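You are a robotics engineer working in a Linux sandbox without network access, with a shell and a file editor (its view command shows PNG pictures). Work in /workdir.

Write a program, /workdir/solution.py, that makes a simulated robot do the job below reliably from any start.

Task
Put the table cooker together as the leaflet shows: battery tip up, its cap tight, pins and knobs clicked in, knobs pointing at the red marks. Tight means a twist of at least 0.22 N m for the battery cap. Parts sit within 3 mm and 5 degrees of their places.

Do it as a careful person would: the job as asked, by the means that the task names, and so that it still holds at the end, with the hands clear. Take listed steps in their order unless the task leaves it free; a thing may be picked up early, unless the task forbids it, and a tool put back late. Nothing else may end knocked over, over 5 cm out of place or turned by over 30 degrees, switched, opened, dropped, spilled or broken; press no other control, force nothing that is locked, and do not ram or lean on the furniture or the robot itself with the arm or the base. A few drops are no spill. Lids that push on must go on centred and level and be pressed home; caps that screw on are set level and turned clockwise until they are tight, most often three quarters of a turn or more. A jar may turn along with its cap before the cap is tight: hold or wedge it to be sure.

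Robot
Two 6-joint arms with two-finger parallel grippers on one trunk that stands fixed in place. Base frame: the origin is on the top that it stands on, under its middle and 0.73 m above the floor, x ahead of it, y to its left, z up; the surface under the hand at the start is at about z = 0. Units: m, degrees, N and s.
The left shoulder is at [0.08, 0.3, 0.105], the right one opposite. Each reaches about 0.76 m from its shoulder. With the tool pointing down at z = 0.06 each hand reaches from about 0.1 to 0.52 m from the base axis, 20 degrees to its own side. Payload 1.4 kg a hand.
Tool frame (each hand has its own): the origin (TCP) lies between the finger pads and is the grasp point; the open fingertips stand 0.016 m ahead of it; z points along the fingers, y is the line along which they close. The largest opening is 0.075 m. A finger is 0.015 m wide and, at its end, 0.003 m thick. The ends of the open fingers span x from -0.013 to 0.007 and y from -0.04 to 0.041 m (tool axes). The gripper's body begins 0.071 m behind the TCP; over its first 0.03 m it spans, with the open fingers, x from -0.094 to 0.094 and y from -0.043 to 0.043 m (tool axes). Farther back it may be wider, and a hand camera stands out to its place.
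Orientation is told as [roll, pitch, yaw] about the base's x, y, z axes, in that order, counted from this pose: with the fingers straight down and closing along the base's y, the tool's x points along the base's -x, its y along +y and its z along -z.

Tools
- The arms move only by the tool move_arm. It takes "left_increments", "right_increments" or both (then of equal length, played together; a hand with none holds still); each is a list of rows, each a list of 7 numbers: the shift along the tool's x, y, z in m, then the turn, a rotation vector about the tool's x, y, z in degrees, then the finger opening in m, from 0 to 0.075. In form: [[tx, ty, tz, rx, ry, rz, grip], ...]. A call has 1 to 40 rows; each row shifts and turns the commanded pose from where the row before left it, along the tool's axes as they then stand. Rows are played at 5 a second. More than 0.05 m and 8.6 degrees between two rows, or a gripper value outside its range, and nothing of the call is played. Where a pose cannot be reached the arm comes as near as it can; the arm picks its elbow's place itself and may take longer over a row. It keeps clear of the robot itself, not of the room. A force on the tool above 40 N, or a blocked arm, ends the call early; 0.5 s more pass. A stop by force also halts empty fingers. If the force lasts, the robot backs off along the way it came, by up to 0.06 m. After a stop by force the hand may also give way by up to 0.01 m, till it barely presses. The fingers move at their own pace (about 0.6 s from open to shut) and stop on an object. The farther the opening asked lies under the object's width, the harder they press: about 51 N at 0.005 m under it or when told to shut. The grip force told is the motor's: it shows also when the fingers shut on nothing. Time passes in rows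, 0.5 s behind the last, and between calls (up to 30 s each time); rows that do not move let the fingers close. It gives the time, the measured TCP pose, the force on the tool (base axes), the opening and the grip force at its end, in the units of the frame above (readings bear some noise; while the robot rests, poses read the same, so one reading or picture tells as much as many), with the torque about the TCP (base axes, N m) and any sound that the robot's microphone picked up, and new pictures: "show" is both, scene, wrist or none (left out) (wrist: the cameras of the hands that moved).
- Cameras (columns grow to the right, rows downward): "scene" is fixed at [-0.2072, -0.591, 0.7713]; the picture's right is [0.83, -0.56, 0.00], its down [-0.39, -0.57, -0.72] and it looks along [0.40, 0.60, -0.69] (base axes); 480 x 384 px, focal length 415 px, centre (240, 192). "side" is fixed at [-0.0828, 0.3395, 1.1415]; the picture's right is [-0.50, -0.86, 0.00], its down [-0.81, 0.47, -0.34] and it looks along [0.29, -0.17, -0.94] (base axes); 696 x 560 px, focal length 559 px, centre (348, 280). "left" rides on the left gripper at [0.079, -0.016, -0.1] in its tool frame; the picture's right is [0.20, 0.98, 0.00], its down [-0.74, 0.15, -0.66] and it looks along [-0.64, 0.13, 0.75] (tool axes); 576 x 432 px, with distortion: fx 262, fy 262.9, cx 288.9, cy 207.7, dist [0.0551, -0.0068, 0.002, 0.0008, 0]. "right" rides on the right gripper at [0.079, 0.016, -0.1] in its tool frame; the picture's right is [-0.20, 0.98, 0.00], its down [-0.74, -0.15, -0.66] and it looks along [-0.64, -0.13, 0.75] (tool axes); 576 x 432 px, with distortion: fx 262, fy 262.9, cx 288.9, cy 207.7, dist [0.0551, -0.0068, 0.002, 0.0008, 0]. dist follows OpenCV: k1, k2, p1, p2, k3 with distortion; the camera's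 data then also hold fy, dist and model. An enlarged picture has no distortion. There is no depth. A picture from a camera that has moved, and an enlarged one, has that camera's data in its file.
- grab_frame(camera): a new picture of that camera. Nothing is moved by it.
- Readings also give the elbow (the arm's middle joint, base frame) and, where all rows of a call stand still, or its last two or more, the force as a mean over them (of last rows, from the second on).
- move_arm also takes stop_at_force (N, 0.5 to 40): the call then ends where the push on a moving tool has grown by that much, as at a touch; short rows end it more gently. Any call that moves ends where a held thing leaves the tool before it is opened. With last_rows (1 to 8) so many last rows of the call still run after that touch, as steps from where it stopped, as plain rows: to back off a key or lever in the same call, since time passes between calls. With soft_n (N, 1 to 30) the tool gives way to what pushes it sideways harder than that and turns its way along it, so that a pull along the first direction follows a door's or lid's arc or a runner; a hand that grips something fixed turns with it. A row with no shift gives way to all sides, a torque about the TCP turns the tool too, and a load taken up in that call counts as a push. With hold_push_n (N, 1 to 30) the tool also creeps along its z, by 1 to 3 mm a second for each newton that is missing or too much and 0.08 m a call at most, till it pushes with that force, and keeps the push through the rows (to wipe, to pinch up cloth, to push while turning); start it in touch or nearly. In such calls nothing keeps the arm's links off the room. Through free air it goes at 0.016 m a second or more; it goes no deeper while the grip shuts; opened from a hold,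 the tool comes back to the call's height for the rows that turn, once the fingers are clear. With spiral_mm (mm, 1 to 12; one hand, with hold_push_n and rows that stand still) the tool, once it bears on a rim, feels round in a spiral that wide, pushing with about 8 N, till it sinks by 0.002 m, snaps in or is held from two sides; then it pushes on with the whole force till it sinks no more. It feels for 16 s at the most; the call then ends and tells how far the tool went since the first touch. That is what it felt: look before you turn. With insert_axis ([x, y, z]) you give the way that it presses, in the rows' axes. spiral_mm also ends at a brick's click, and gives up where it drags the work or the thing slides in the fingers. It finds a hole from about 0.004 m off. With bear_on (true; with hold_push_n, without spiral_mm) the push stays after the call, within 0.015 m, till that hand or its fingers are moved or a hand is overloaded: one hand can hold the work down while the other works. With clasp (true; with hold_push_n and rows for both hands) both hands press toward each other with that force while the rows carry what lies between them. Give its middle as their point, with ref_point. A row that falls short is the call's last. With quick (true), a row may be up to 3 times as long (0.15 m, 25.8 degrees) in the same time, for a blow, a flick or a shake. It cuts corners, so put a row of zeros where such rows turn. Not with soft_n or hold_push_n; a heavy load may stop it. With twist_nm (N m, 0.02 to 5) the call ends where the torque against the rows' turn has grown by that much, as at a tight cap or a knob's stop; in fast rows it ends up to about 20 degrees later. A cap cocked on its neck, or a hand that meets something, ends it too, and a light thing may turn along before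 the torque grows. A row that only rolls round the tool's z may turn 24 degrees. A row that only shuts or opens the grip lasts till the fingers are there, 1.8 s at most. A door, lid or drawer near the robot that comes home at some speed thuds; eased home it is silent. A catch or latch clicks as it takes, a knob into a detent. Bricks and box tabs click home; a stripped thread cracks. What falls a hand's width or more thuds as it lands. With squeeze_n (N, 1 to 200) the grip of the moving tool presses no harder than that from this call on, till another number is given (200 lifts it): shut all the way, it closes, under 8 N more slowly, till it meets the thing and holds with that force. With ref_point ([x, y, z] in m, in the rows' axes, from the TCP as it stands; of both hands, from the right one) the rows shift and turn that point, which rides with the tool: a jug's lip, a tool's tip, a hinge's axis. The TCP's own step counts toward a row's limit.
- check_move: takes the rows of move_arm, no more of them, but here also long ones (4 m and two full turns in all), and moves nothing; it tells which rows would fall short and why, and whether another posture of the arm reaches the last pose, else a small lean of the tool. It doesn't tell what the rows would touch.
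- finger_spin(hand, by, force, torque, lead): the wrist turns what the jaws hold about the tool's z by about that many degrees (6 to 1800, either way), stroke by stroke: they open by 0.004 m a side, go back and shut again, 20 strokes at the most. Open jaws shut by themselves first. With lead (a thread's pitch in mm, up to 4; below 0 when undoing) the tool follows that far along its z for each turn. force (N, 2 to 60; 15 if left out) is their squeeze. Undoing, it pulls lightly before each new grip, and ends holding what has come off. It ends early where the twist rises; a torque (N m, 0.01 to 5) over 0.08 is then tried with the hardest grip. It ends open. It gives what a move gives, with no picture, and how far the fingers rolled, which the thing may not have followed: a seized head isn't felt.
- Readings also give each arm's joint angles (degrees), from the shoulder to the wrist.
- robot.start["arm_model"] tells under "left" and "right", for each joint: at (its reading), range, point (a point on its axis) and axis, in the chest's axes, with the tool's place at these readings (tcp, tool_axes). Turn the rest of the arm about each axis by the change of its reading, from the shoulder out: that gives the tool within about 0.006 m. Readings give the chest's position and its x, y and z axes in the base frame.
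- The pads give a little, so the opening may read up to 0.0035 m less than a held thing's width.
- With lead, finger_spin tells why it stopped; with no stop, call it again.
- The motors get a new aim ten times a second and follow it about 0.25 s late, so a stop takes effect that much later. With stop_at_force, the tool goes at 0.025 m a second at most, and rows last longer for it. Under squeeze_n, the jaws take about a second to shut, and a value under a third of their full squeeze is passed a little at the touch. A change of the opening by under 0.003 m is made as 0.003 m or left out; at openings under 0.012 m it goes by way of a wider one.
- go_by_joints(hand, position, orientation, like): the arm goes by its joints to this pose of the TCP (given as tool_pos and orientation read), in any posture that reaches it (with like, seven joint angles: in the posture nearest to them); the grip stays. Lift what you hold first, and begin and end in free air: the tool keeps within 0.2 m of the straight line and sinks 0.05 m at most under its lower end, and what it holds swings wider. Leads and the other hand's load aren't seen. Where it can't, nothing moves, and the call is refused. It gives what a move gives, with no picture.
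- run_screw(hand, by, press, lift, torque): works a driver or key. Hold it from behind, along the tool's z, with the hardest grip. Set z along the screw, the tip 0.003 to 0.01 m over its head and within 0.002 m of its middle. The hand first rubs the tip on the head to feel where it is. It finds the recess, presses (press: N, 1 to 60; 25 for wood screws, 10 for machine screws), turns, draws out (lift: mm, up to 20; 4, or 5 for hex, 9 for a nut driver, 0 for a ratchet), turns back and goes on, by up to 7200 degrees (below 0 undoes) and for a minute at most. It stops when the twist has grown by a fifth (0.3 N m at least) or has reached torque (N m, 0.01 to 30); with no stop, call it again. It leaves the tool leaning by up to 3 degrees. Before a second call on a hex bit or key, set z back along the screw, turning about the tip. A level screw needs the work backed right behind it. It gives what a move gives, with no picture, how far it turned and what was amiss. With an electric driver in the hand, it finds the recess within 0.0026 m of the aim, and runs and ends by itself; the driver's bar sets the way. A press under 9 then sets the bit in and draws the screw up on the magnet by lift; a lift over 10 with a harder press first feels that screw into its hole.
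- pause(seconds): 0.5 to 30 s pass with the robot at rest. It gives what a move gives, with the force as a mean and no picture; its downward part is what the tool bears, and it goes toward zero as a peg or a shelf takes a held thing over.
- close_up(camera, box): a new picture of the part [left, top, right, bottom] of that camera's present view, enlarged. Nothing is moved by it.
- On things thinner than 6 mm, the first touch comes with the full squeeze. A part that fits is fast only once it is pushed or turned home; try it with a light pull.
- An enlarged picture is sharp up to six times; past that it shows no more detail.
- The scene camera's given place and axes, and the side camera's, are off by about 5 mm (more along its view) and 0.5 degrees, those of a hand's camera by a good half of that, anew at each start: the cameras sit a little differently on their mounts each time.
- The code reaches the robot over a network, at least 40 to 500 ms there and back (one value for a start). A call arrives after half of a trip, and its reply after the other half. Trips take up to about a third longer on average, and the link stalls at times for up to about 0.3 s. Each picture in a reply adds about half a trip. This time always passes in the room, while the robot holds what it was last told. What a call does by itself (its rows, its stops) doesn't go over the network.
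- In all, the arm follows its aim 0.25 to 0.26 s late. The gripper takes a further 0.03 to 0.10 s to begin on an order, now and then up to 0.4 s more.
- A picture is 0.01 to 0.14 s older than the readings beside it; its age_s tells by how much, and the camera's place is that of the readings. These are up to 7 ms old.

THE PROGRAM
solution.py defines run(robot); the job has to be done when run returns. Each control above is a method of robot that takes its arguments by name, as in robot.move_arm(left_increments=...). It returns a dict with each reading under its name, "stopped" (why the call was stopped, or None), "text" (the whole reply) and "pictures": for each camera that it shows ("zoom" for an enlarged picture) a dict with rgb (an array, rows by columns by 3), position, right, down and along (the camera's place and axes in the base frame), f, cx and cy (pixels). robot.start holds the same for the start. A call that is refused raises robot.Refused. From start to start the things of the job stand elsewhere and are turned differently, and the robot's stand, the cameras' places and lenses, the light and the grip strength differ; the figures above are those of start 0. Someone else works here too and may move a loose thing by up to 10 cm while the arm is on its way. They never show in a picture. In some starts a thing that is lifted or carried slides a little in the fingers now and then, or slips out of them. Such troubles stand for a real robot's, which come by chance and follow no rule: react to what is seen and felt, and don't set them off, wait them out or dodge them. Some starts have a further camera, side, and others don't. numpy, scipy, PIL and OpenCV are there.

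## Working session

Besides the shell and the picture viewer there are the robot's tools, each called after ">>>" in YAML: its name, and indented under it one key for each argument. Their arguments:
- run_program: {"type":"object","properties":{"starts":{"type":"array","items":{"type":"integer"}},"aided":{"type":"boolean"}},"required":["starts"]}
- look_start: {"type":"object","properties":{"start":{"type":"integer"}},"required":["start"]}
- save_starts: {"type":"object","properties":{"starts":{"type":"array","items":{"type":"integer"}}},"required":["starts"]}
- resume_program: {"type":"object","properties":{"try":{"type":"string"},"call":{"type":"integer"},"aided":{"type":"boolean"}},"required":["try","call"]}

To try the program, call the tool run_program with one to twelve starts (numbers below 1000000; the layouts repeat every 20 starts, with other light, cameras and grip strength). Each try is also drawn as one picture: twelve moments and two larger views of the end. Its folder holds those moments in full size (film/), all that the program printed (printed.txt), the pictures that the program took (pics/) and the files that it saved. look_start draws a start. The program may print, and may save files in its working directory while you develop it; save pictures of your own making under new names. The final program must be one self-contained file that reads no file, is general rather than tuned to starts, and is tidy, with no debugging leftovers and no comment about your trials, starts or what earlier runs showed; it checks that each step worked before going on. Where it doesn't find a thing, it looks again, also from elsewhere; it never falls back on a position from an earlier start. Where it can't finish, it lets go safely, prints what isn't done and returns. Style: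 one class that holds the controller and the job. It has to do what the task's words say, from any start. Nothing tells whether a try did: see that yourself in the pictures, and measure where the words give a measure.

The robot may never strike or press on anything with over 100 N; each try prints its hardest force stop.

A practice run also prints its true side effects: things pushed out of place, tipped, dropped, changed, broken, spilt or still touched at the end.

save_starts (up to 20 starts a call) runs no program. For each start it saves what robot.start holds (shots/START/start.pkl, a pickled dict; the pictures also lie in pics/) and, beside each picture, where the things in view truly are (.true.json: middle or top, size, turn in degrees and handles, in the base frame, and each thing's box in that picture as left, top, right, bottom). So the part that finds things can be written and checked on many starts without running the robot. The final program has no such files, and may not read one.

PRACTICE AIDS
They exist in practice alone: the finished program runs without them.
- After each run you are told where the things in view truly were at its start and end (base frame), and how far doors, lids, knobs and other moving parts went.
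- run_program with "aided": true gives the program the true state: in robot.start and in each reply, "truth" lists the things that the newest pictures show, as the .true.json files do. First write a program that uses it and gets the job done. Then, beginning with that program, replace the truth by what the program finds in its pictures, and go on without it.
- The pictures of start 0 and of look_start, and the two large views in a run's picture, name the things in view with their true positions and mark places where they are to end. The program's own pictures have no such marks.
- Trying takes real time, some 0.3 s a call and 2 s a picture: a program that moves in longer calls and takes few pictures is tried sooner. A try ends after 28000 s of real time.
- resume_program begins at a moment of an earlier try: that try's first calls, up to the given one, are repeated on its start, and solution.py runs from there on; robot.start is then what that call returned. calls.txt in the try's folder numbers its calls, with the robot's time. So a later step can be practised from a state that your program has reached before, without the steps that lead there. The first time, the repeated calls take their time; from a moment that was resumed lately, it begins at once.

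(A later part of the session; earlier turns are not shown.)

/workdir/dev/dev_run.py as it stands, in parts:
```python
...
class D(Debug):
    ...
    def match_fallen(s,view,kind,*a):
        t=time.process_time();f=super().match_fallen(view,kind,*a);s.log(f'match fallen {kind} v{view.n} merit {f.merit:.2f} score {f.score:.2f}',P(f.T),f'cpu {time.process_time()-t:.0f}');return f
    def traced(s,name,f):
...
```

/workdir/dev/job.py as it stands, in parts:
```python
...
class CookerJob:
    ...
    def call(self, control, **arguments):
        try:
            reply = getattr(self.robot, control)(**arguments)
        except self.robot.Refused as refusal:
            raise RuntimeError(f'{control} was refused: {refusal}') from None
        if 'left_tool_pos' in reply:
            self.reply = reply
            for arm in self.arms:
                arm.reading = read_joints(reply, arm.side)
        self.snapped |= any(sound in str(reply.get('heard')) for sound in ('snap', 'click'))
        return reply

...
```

```bash
cd /workdir/dev; f(){ grep -E "PLAN|match fallen|! advance|CHECKPOINT|Traceback|STOPPED|SEATED pot|check_seat [TF]" /workdir/runs/026*start$1/log.txt | awk -v a=$2 '$1>a' | sed -E 's/RuntimeError//; s/ cpu [0-9.]+$//; s/yaw /y/g; s/tilt /t/g; s/\.[0-9]\b//g; s/match fallen/mf/; s/  +/ /g' | cut -c1-120 | awk -v n=$3 'NR<n'; }; echo 172; f 172 528 20; echo 168; f 168 215 50; echo 167; f 167 215 50
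```

```text
172
 543 PLAN dropped it [466 -125 123 y8 t11]
 544 ! advance: ('dropped on purpose')
 553 mf cap v553 merit 0.59 score 0.71 [471 -173 12 y23 t34]
 557 mf cap v557 merit 0.29 score 0.51 [453 -161 20 y9 t74]
 562 mf cap v562 merit 0.19 score 0.35 [395 -149 38 y-102 t96]
 574 mf cap v574 merit 0.12 score 0.28 [397 -113 49 y-10 t56]
 588 mf cap v588 merit 0.20 score 0.39 [387 -146 17 y-83 t100]
 593 mf cap v593 merit 0.12 score 0.32 [413 -124 46 y-73 t87]
 617 mf cap v617 merit 0.17 score 0.45 [215 -47 27 y0 t79]
 661 mf cap v661 merit 0.28 score 0.51 [438 -187 51 y-19 t95]
 662 mf cap v662 merit 0.26 score 0.43 [482 -84 29 y-33 t96]
 672 ! advance: Quit('real time limit')
 672 Traceback (most recent call last):
168
 222 PLAN dropped it [378 137 133 y-10 t15]
 223 ! advance: ('dropped on purpose')
 232 PLAN pot rest left final=True c0 t0 [445 341 4 y-95 t0] -> [293 113 64 y48 t0]
 271 SEATED pot rest v271 score 0.70 [ 0. 0 -0 0 -0 -0]
 271 < check_seat True
 271 CHECKPOINT 09 real 1098 cpu 73 clock 574 rss 353 at 16:48:36
 271 PLAN pot rest left final=True c0 t10 [407 345 4 y-95 t0] -> [378 118 64 y138 t0]
 271 PLAN pot rest left final=True c2 t5 [378 118 64 y-41 t0] -> [373 203 64 y-131 t0]
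 271 PLAN pot rest left final=True c0 t10 [378 118 64 y-41 t0] -> [288 198 64 y-41 t0]
 271 PLAN pot rest left final=True c2 t5 [378 118 64 y-41 t0] -> [373 203 64 y-131 t0]
 280 mf pot rest v280 merit 0.51 score 0.52 [407 179 57 y-113 t23]
 284 mf pot rest v284 merit 0.49 score 0.56 [318 103 65 y61 t15]
 289 mf pot rest v289 merit 0.80 score 0.83 [447 178 2 y-86 t90]
 289 PLAN pot rest left final=True c0 t-10 [407 345 4 y-95 t0] -> [373 203 64 y-131 t0]
 307 PLAN dropped it [374 208 100 y-130 t1]
 308 ! advance: ('dropped on purpose')
 317 mf pot rest v317 merit 0.52 score 0.60 [333 211 61 y-54 t41]
 321 mf pot rest v321 merit 0.46 score 0.47 [396 164 61 y-100 t66]
 326 mf pot rest v326 merit 0.59 score 0.84 [363 253 1 y174 t66]
 331 mf pot rest v331 merit 0.00 score 0.00 [0 0 0 y0 t0]
 335 mf pot rest v335 merit 0.00 score 0.00 [0 0 0 y0 t0]
 339 mf pot rest v339 merit 0.75 score 0.79 [365 257 1 y175 t64]
 339 PLAN pot rest left final=False c9 t-40 [365 257 1 y175 t64] -> [288 198 64 y138 t0]
 373 SEATED pot rest v373 score 0.65 [ 0 0 -0 0 -0 1]
 373 < check_seat True
 373 PLAN pot rest left final=True c0 t20 [369 349 4 y-95 t0] -> [373 203 64 y-131 t0]
 416 SEATED pot rest v416 score 0.68 [ 0 0 -0 -0 -1 0]
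 416 < check_seat True
 416 CHECKPOINT 10 real 1870 cpu 192 clock 962 rss 353 at 17:01:28
 416 PLAN pot rest left final=True c3 t30 [288 198 64 y139 t0] -> [378 118 64 y138 t0]
 416 PLAN pot rest left final=False c2 t10 [288 198 64 y139 t0] -> [445 341 4 y84 t0]
 416 PLAN pot rest left final=True c3 t30 [288 198 64 y139 t0] -> [378 118 64 y138 t0]
 434 PLAN dropped it [369 123 103 y137 t1]
 435 ! advance: ('dropped on purpose')
 444 mf pot rest v444 merit 0.83 score 0.83 [322 170 64 y141 t46]
 444 PLAN pot rest left final=True c8 t5 [322 170 64 y141 t46] -> [378 118 64 y138 t0]
 482 SEATED pot rest v482 score 0.78 [ 0. 0 -1 0 -0 0]
 482 < check_seat True
 482 CHECKPOINT 11 real 2186 cpu 218 clock 1110 rss 353 at 17:06:43
167
 220 mf wind guard v220 merit 0.55 score 0.82 [239 -93 -0 y62 t0]
 224 mf wind guard v224 merit 0.57 score 0.85 [240 -92 0 y62 t0]
 224 PLAN wind guard left final=True c1 t10 [240 -92 0 y-117 t0] -> [310 203 57 y-46 t0]
 232 mf wind guard v232 merit 0.26 score 0.45 [154 -155 32 y6 t34]
 236 mf wind guard v236 merit 0.25 score 0.42 [144 -135 42 y30 t32]
 241 mf wind guard v241 merit 0.71 score 0.84 [246 -144 -0 y62 t0]
 241 PLAN wind guard left final=True c2 t10 [246 -144 0 y-27 t0] -> [310 203 57 y-46 t0]
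 255 STOPPED stopped in row 14 (left hand): the held thing left the tool; the commanded pose is now the measured one
 255 ! advance: ('the left arm was held up: stopped in row 14 (left hand): the held thing left the tool; the commanded p
 264 mf wind guard v264 merit 0.67 score 0.81 [312 -3 34 y45 t32]
 268 mf wind guard v268 merit 0.42 score 0.56 [306 14 37 y-29 t42]
 273 mf wind guard v273 merit 0.77 score 0.79 [309 -4 35 y44 t31]
 273 PLAN wind guard left final=True c5 t30 [309 -4 35 y44 t31] -> [310 203 57 y43 t0]
 307 < check_seat True
 307 CHECKPOINT 08 real 1503 cpu 198 clock 836 rss 361 at 16:56:14
 307 PLAN pot rest left final=True c1 t2 [433 366 4 y-92 t0] -> [266 162 64 y44 t0]
 307 PLAN pot rest left final=True c0 t10 [433 366 4 y-92 t0] -> [351 161 64 y134 t0]
 307 PLAN pot rest left final=True c0 t20 [433 366 4 y-92 t0] -> [353 246 64 y-136 t0]
 307 PLAN pot rest left final=True c0 t10 [433 366 4 y-92 t0] -> [268 247 64 y-46 t0]
 307 PLAN pot rest left final=True c1 t2 [433 366 4 y-92 t0] -> [266 162 64 y44 t0]
 325 PLAN dropped it [291 169 109 y37 t3]
 326 ! advance: ('dropped on purpose')
 335 mf pot rest v335 merit 0.79 score 0.82 [366 188 68 y17 t87]
 335 PLAN pot rest left final=True c1 t-7 [395 367 4 y-92 t0] -> [266 162 64 y44 t0]
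 371 SEATED pot rest v371 score 0.67 [-0 -0 -1. 0 -0 0]
 371 < check_seat True
 371 CHECKPOINT 09 real 1806 cpu 220 clock 1001 rss 361 at 17:01:17
 371 PLAN pot rest left final=True c0 t10 [357 369 4 y-92 t0] -> [351 161 64 y134 t0]
 371 PLAN pot rest left final=True c0 t20 [357 369 4 y-92 t0] -> [353 246 64 y-136 t0]
 371 PLAN pot rest left final=True c0 t10 [357 369 4 y-92 t0] -> [268 247 64 y-46 t0]
 371 PLAN pot rest left final=True c0 t20 [357 369 4 y-92 t0] -> [353 246 64 y-136 t0]
 388 PLAN dropped it [409 317 104 y-104 t16]
 389 ! advance: ('dropped on purpose')
 398 mf pot rest v398 merit 0.00 score 0.00 [0 0 0 y0 t0]
 402 mf pot rest v402 merit 0.72 score 0.80 [374 342 23 y-101 t90]
 402 PLAN pot rest left final=False c10 t-70 [374 342 21 y-101 t90] -> [448 -51 3 y-90 t90]
 426 PLAN pot rest left final=False c11 t-50 [448 -51 3 y-90 t90] -> [268 247 64 y134 t0]
 459 SEATED pot rest v459 score 0.67 [-0 0 -0 0 -0 -0]
 459 < check_seat True
 459 PLAN pot rest left final=True c2 t-7 [319 371 4 y-92 t0] -> [353 246 64 y-136 t0]
 493 SEATED pot rest v493 score 0.61 [ 0 0. -2 -0 0 -0]
 493 < check_seat True
 493 CHECKPOINT 10 real 2384 cpu 269 clock 1305 rss 361 at 17:10:55
 493 PLAN pot rest left final=True c0 t20 [268 247 64 y133 t0] -> [351 161 64 y134 t0]
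 493 PLAN pot rest left final=False c3 t5 [268 247 64 y133 t0] -> [319 371 4 y-92 t0]
 493 PLAN pot rest left final=False c3 t5 [268 247 64 y133 t0] -> [319 371 4 y-92 t0]
 509 PLAN dropped it [348 354 94 y-120 t12]
 510 ! advance: ('dropped on purpose')
 519 mf pot rest v519 merit 0.59 score 0.72 [321 302 2 y-121 t75]
```

```bash
cd /workdir/dev; cat raw.py; python raw.py 026 163:315 163:336 163:358 163:377 163:574 172:553 172:557 172:562 172:593
```

```text
import sys,glob;sys.path.insert(0,'/workdir/dev')
from debug import *
from show import sheet
"""raw.py RUN s:n ...: raw snapshots"""
I=[]
for a in sys.argv[2:]:
    s,n=a.split(':');f=min(glob.glob(f'/workdir/runs/{sys.argv[1]}*start{s}/snap/*.pkl'),key=lambda f:abs(int(f[-8:-4])+.1-int(n)))
    I.append(gam(pickle.load(open(f,'rb'))[1].rgb,.55))
w=576 if len(I)<7 else 432
sheet(I,'/tmp/a.png',min(len(I),1750//w),(w,w*3//4))
```

View /tmp/a.png

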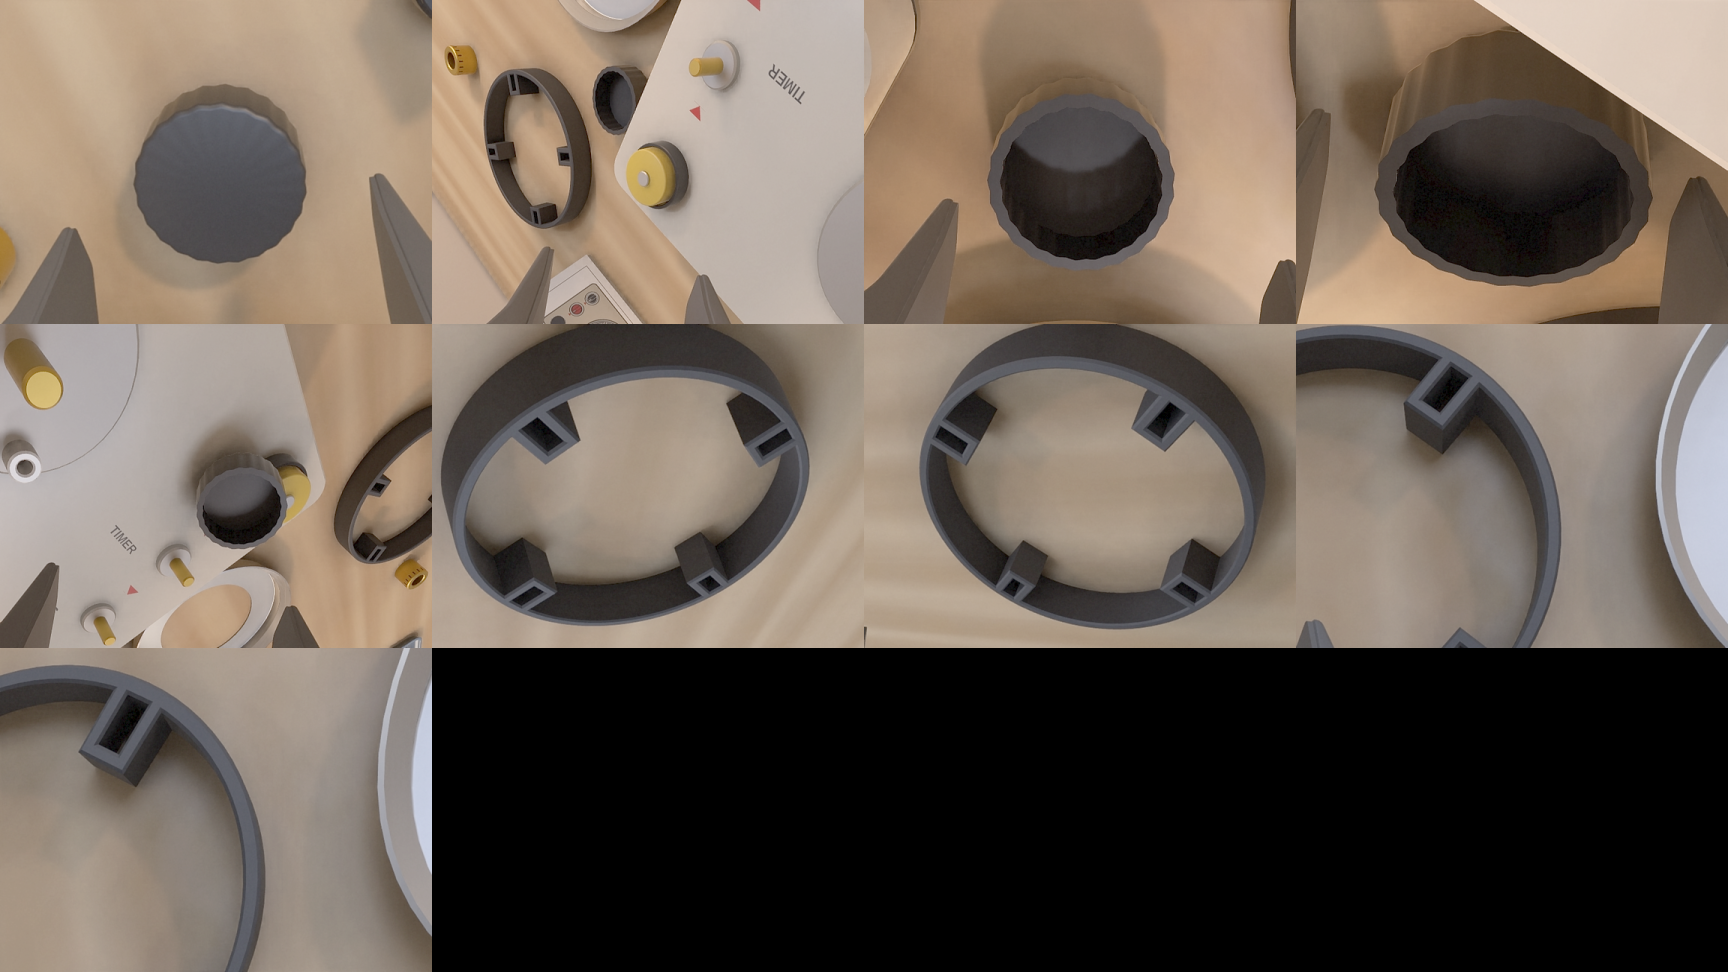

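```bash
cd /workdir/dev; f(){ grep -E "PLAN|match fallen|! advance|CHECKPOINT|Traceback|STOPPED|SEATED pot|check_seat [TF]" /workdir/runs/026*start$1/log.txt | awk -v a=$2 '$1>a' | sed -E 's/RuntimeError//; s/ cpu [0-9.]+$//; s/yaw /y/g; s/tilt /t/g; s/\.[0-9]\b//g; s/match fallen/mf/; s/  +/ /g' | cut -c1-120 | awk -v n=$3 'NR<n'; }; echo 165; f 165 215 45; echo 169; f 169 170 60 | awk 'NR<14||NR>30'; echo 170; f 170 170 70
```

```text
165
 217 PLAN wind guard right final=False c0 t10 [467 -142 0 y-131 t0] -> [240 -100 0 y120 t0]
 217 ! advance: ('the left arm cannot draw back')
 221 PLAN wind guard right final=False c1 t10 [467 -142 0 y-41 t0] -> [240 -100 0 y75 t0]
 248 PLAN wind guard left final=True c1 t10 [240 -100 0 y-15 t0] -> [369 173 57 y-47 t0]
 284 < check_seat True
 284 CHECKPOINT 08 real 1113 cpu 115 clock 607 rss 367 at 16:49:49
 284 PLAN pot rest left final=True c0 t-7 [451 341 4 y-90 t0] -> [325 133 64 y42 t0]
 284 PLAN pot rest left final=True c0 t20 [451 341 4 y-90 t0] -> [409 130 64 y132 t0]
 284 PLAN pot rest left final=True c0 t20 [451 341 4 y-90 t0] -> [413 215 64 y-137 t0]
 284 PLAN pot rest left final=True c0 t10 [451 341 4 y-90 t0] -> [328 218 64 y-47 t0]
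 284 PLAN pot rest left final=True c0 t-7 [451 341 4 y-90 t0] -> [325 133 64 y42 t0]
 303 PLAN dropped it [350 182 119 y93 t7]
 304 ! advance: ('dropped on purpose')
 313 mf pot rest v313 merit 0.44 score 0.46 [367 252 89 y-101 t84]
 317 mf pot rest v317 merit 0.48 score 0.51 [360 250 84 y-106 t76]
 326 mf pot rest v326 merit 0.20 score 0.41 [157 55 21 y1 t109]
 330 mf pot rest v330 merit 0.45 score 0.49 [419 220 81 y-146 t86]
 334 mf pot rest v334 merit 0.49 score 0.52 [304 224 84 y-9 t69]
 338 mf pot rest v338 merit 0.52 score 0.57 [304 213 58 y2 t50]
 342 mf pot rest v342 merit 0.49 score 0.53 [407 202 80 y-106 t54]
 346 mf pot rest v346 merit 0.55 score 0.56 [395 159 90 y68 t83]
 367 mf pot rest v367 merit 0.50 score 0.52 [418 194 73 y-122 t62]
 371 mf pot rest v371 merit 0.54 score 0.58 [293 223 70 y-2 t50]
 375 mf pot rest v375 merit 0.56 score 0.58 [295 161 71 y-8 t36]
 379 mf pot rest v379 merit 0.00 score 0.00 [0 0 0 y0 t0]
 384 mf pot rest v384 merit 0.21 score 0.38 [181 31 2 y99 t42]
 414 mf pot rest v414 merit 0.39 score 0.50 [478 418 0 y116 t66]
 424 mf pot rest v424 merit 0.39 score 0.67 [-106 146 9 y161 t47]
 425 mf pot rest v425 merit 0.20 score 0.36 [198 49 -9 y-147 t23]
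 438 mf pot rest v438 merit 0.20 score 0.36 [230 -286 30 y-147 t107]
 451 mf pot rest v451 merit 0.26 score 0.40 [463 -337 -3 y96 t65]
 493 mf pot rest v493 merit 0.32 score 0.41 [466 405 -0 y68 t73]
 498 mf pot rest v498 merit 0.28 score 0.41 [480 358 10 y-146 t95]
 512 mf pot rest v512 merit 0.18 score 0.37 [190 26 -0 y102 t48]
 529 ! advance: LookupError('the pot rest is nowhere to be seen')
 529 PLAN pot rest left final=True c0 t20 [413 341 4 y-90 t0] -> [409 130 64 y132 t0]
 547 PLAN dropped it [434 251 108 y-134 t6]
 548 ! advance: ('dropped on purpose')
 557 mf pot rest v557 merit 0.63 score 0.70 [413 269 24 y133 t91]
 561 mf pot rest v561 merit 0.48 score 0.49 [421 160 67 y111 t64]
 566 mf pot rest v566 merit 0.69 score 0.74 [413 270 19 y135 t90]
 566 PLAN pot rest left final=False c10 t90 [413 270 21 y135 t90] -> [244 135 3 y-75 t90]
 590 PLAN pot rest left final=True c13 t-45 [244 135 3 y-75 t90] -> [409 130 64 y132 t0]
 628 SEATED pot rest v628 score 0.70 [ 0 0 -1 1 -0 0]
169
 173 CHECKPOINT survey real 563 cpu 57 clock 350 rss 359 at 16:39:37
 173 PLAN drip pan right final=True c0 t27 [247 -124 0 y-170 t0] -> [306 177 56 y148 t0]
 186 PLAN held final=True c0 [306 177 56 y-171 t0]
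 207 < check_seat True
 207 CHECKPOINT 00 real 705 cpu 63 clock 429 rss 359 at 16:41:59
 207 PLAN copper pin left final=False c5 t110 [441 497 5 y46 t90] -> [162 -106 5 y20 t90]
 226 PLAN dropped it [526 195 194 y-8 t94]
 227 ! advance: ('dropped on purpose')
 236 mf copper pin v236 merit 0.04 score 0.71 [549 172 54 y-8 t97]
 240 mf copper pin v240 merit 0.20 score 0.55 [518 290 10 y11 t49]
 263 PLAN copper pin left final=False c6 t90 [523 307 5 y12 t90] -> [483 81 5 y10 t90]
 270 ! advance: ('the fingers do not get round the copper pin')
 274 PLAN copper pin left final=False c7 t-70 [523 307 5 y-167 t90] -> [258 440 5 y-63 t90]
 434 mf white pin v434 merit 0.41 score 0.47 [279 154 68 y-15 t64]
 438 mf white pin v438 merit 0.00 score 0.00 [0 0 0 y0 t0]
 444 mf white pin v444 merit 0.43 score 0.45 [162 321 14 y-15 t54]
 454 mf white pin v454 merit 0.26 score 0.40 [236 -11 17 y53 t65]
 462 mf white pin v462 merit 0.06 score 0.47 [398 263 62 y7 t28]
 466 mf white pin v466 merit 0.38 score 0.40 [299 243 102 y-133 t134]
 470 mf white pin v470 merit 0.39 score 0.43 [318 91 103 y128 t156]
 474 mf white pin v474 merit 0.00 score 0.00 [0 0 0 y0 t0]
 490 mf white pin v490 merit 0.15 score 0.22 [60 40 45 y-68 t161]
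 495 mf white pin v495 merit 0.26 score 0.49 [623 559 23 y-9 t47]
 502 mf white pin v502 merit 0.16 score 0.35 [23 -320 24 y2 t168]
 503 mf white pin v503 merit 0.20 score 0.40 [5 -388 -1 y-35 t87]
 509 mf white pin v509 merit 0.20 score 0.34 [124 582 2 y2 t28]
 510 mf white pin v510 merit 0.17 score 0.34 [75 578 4 y7 t43]
 526 mf white pin v526 merit 0.25 score 0.42 [191 41 57 y158 t90]
 534 mf white pin v534 merit 0.18 score 0.33 [633 -1 73 y-14 t55]
 535 mf white pin v535 merit 0.26 score 0.35 [531 -5 -7 y11 t50]
 541 mf white pin v541 merit 0.19 score 0.27 [423 546 29 y-79 t100]
 546 mf white pin v546 merit 0.20 score 0.37 [116 566 22 y-104 t122]
 547 mf white pin v547 merit 0.20 score 0.34 [82 584 -2 y3 t40]
 552 mf white pin v552 merit 0.20 score 0.31 [357 548 31 y-11 t79]
 553 mf white pin v553 merit 0.28 score 0.45 [310 545 69 y142 t129]
 563 mf white pin v563 merit 0.23 score 0.35 [525 -8 14 y-13 t93]
 580 mf white pin v580 merit 0.17 score 0.48 [370 -322 30 y-2 t5]
 600 mf white pin v600 merit 0.23 score 0.48 [294 -630 52 y-9 t50]
 601 mf white pin v601 merit 0.18 score 0.34 [291 -546 -0 y3 t71]
 602 mf white pin v602 merit 0.21 score 0.32 [329 -464 65 y57 t107]
 603 mf white pin v603 merit 0.19 score 0.43 [332 -328 20 y-58 t151]
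 621 mf white pin v621 merit 0.16 score 0.27 [33 552 4 y8 t44]
170
 171 PLAN dropped it [333 121 126 y-22 t79]
 172 ! advance: ('dropped on purpose')
 181 mf copper pin v181 merit 0.70 score 0.78 [360 106 61 y-35 t90]
 181 PLAN copper pin left final=False c10 t-55 [360 106 61 y144 t90] -> [418 237 61 y-97 t90]
 204 PLAN copper pin left final=True c3 t-40 [418 237 61 y-97 t90] -> [305 193 62 y-154 t0]
 241 CHECKPOINT 01 real 979 cpu 71 clock 537 rss 358 at 16:47:28
 241 PLAN white pin left final=True c4 t-45 [277 545 5 y57 t90] -> [310 141 62 y-154 t0]
 258 PLAN dropped it [310 453 170 y-29 t84]
 259 ! advance: ('dropped on purpose')
 268 mf white pin v268 merit 0.45 score 0.47 [263 466 35 y178 t118]
 272 mf white pin v272 merit 0.36 score 0.44 [279 445 22 y2 t72]
 278 mf white pin v278 merit 0.75 score 0.84 [266 363 4 y78 t90]
 278 PLAN white pin 0.0025 left final=False c4 t90 [266 363 5 y77 t90] -> [177 -82 5 y-170 t90]
 285 ! advance: ('the fingers do not get round the white pin')
 289 PLAN white pin 0.0025 left final=False c8 t90 [266 363 5 y77 t90] -> [171 -64 5 y-150 t90]
 297 ! advance: ('the fingers do not get round the white pin')
 301 PLAN white pin 0.0025 left final=False c12 t90 [266 363 5 y77 t90] -> [171 -44 5 y-150 t90]
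 309 ! advance: ('the fingers do not get round the white pin')
 313 PLAN white pin 0.0025 left final=False c12 t-55 [266 363 5 y77 t90] -> [197 -120 5 y-63 t90]
 340 PLAN white pin right final=True c5 t-45 [197 -120 5 y-63 t90] -> [310 141 62 y175 t0]
 347 PLAN hemmed 1 False
 380 CHECKPOINT 02 real 1663 cpu 158 clock 940 rss 358 at 16:58:52
 380 PLAN burner head left final=True c0 t10 [288 444 0 y30 t0] -> [334 169 61 y-4 t0]
 396 PLAN dropped it [356 296 145 y-0 t14]
 397 ! advance: ('dropped on purpose')
 406 mf burner head v406 merit 0.17 score 0.51 [287 298 21 y-5 t61]
 410 mf burner head v410 merit 0.39 score 0.45 [274 262 93 y8 t104]
 419 mf burner head v419 merit 0.13 score 0.29 [339 406 24 y6 t53]
 423 mf burner head v423 merit 0.37 score 0.43 [340 224 95 y-36 t66]
 427 mf burner head v427 merit 0.34 score 0.50 [412 244 84 y2 t24]
 434 mf burner head v434 merit 0.50 score 0.54 [330 430 19 y49 t135]
 440 mf burner head v440 merit 0.00 score 0.00 [0 0 0 y0 t0]
 441 mf burner head v441 merit 0.26 score 0.43 [247 123 76 y128 t111]
 447 mf burner head v447 merit 0.26 score 0.30 [-37 260 24 y-2 t118]
 448 mf burner head v448 merit 0.36 score 0.40 [320 418 19 y-3 t135]
 453 mf burner head v453 merit 0.19 score 0.31 [113 -59 17 y-14 t50]
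 457 mf burner head v457 merit 0.46 score 0.55 [384 197 88 y-36 t70]
 461 mf burner head v461 merit 0.49 score 0.68 [534 202 62 y-59 t77]
 467 mf burner head v467 merit 0.26 score 0.33 [328 434 26 y78 t100]
 472 mf burner head v472 merit 0.24 score 0.38 [108 -43 37 y-67 t104]
 478 mf burner head v478 merit 0.48 score 0.57 [325 430 18 y-29 t104]
 487 mf burner head v487 merit 0.16 score 0.43 [456 -263 46 y-107 t97]
 497 mf burner head v497 merit 0.51 score 0.61 [325 430 18 y-15 t100]
 498 mf burner head v498 merit 0.49 score 0.60 [325 430 18 y-17 t100]
 504 mf burner head v504 merit 0.10 score 0.14 [184 -250 25 y-17 t59]
 515 mf burner head v515 merit 0.00 score 0.00 [0 0 0 y0 t0]
 516 mf burner head v516 merit 0.47 score 0.54 [327 434 23 y-120 t125]
 517 mf burner head v517 merit 0.11 score 0.15 [296 557 72 y-13 t88]
 518 mf burner head v518 merit 0.20 score 0.38 [259 555 28 y0 t59]
 525 mf burner head v525 merit 0.55 score 0.61 [330 433 18 y105 t149]
 525 PLAN burner head left final=False c22 t-126 [330 433 27 y140 t149] -> [209 -117 28 y105 t90]
 533 mf burner head v533 merit 0.43 score 0.52 [321 435 23 y155 t97]
 537 mf burner head v537 merit 0.40 score 0.52 [306 421 28 y125 t91]
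 543 mf burner head v543 merit 0.92 score 0.93 [330 433 21 y165 t179]
 543 PLAN burner head left final=False c24 t-138 [330 433 20 y-154 t179] -> [267 -152 28 y-18 t90]
 553 STOPPED stopped in row 7 (left hand): the held thing left the tool; the commanded pose is now the measured one
 554 ! advance: ('the burner head is not in the hand as it should be')
 563 mf burner head v563 merit 0.48 score 0.58 [319 426 20 y-24 t87]
 567 mf burner head v567 merit 0.45 score 0.57 [318 428 23 y-57 t82]
 568 ! advance: Quit('real time limit')
 568 Traceback (most recent call last):
```

```bash
cd /workdir/dev; ls; cat cfg.json; wc -l src/*
```

```text
V16.pkl
__pycache__
build.py
by.py
cal1.py
cal2.py
cal3.py
cal4.py
cal5.py
cfg.json
cx.py
cy.py
debug.py
depth.py
dev_run.py
ease_an.py
ed.py
ex.py
exper.py
f1.py
f2.py
f3.py
f4.py
f5.py
f6.py
f7.py
fal.py
fr.py
geo.py
inh.py
ins.py
job.py
job_v021.py
job_v023.py
job_v024.py
job_v025.py
job_v026.py
kin.py
lg.py
lint.py
log.txt
m_cooker.py
m_parts.py
mc.py
ov
ovl.py
ovs.py
pl.py
pl2.py
probe.py
probe_an.py
probe_fit.py
probe_fit2.py
probe_fit3.py
probe_fit4.py
probe_fit5.py
probe_fit6.py
px.py
py.py
rack_t.py
raw.py
reachmap.py
refine.py
rest_fit.py
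restviews.py
selfan.py
shape.py
show.py
slides.py
src
src_v024
src_v025
stats.py
sur.py
sv.py
t1.py
t10.py
t139.py
t2.py
t3.py
t4.py
t5.py
t6.py
t7.py
t8.py
t9.py
truth.py
{"limit": 2700, "go_on": 1, "160": {"only": [3, 5, 7], "topple": {"5": 90, "7": 180}}, "161": {"only": [13, 3, 5], "topple": {"5": 180, "13": 90}}, "162": {"only": [17, 13, 18], "topple": {"17": 90, "13": 90, "18": 90}}, "163": {"only": [13, 14, 17, 18], "drop": [13, 14, 17, 18]}, "165": {"only": [0, 8, 9, 10, 11], "drop": [9, 10, 11]}, "167": {"only": [0, 8, 9, 10, 11], "drop": [9, 10, 11]}, "168": {"only": [0, 8, 9, 10, 11], "drop": [9, 10, 11]}, "169": {"only": [0, 1, 2, 3], "drop": [1, 2, 3]}, "170": {"only": [0, 1, 2, 3], "drop": [1, 2, 3]}, "171": {"only": [3, 4, 5, 6, 7], "drop": [4, 5, 6, 7]}, "172": {"only": [15, 13, 17, 18, 14], "drop": [13, 14, 15, 17, 18]}, "173": {"only": [0, 3, 5, 7, 8], "drop": [0, 5, 7, 8]}}   164 src/1_base.py
   208 src/2_solids.py
   398 src/3_shapes.py
   153 src/4_vision.py
   168 src/5_colour.py
   385 src/6_class.py
   190 src/7_survey.py
   268 src/8_search.py
   246 src/9a_plan.py
   451 src/9b_handle.py
  2631 total
```

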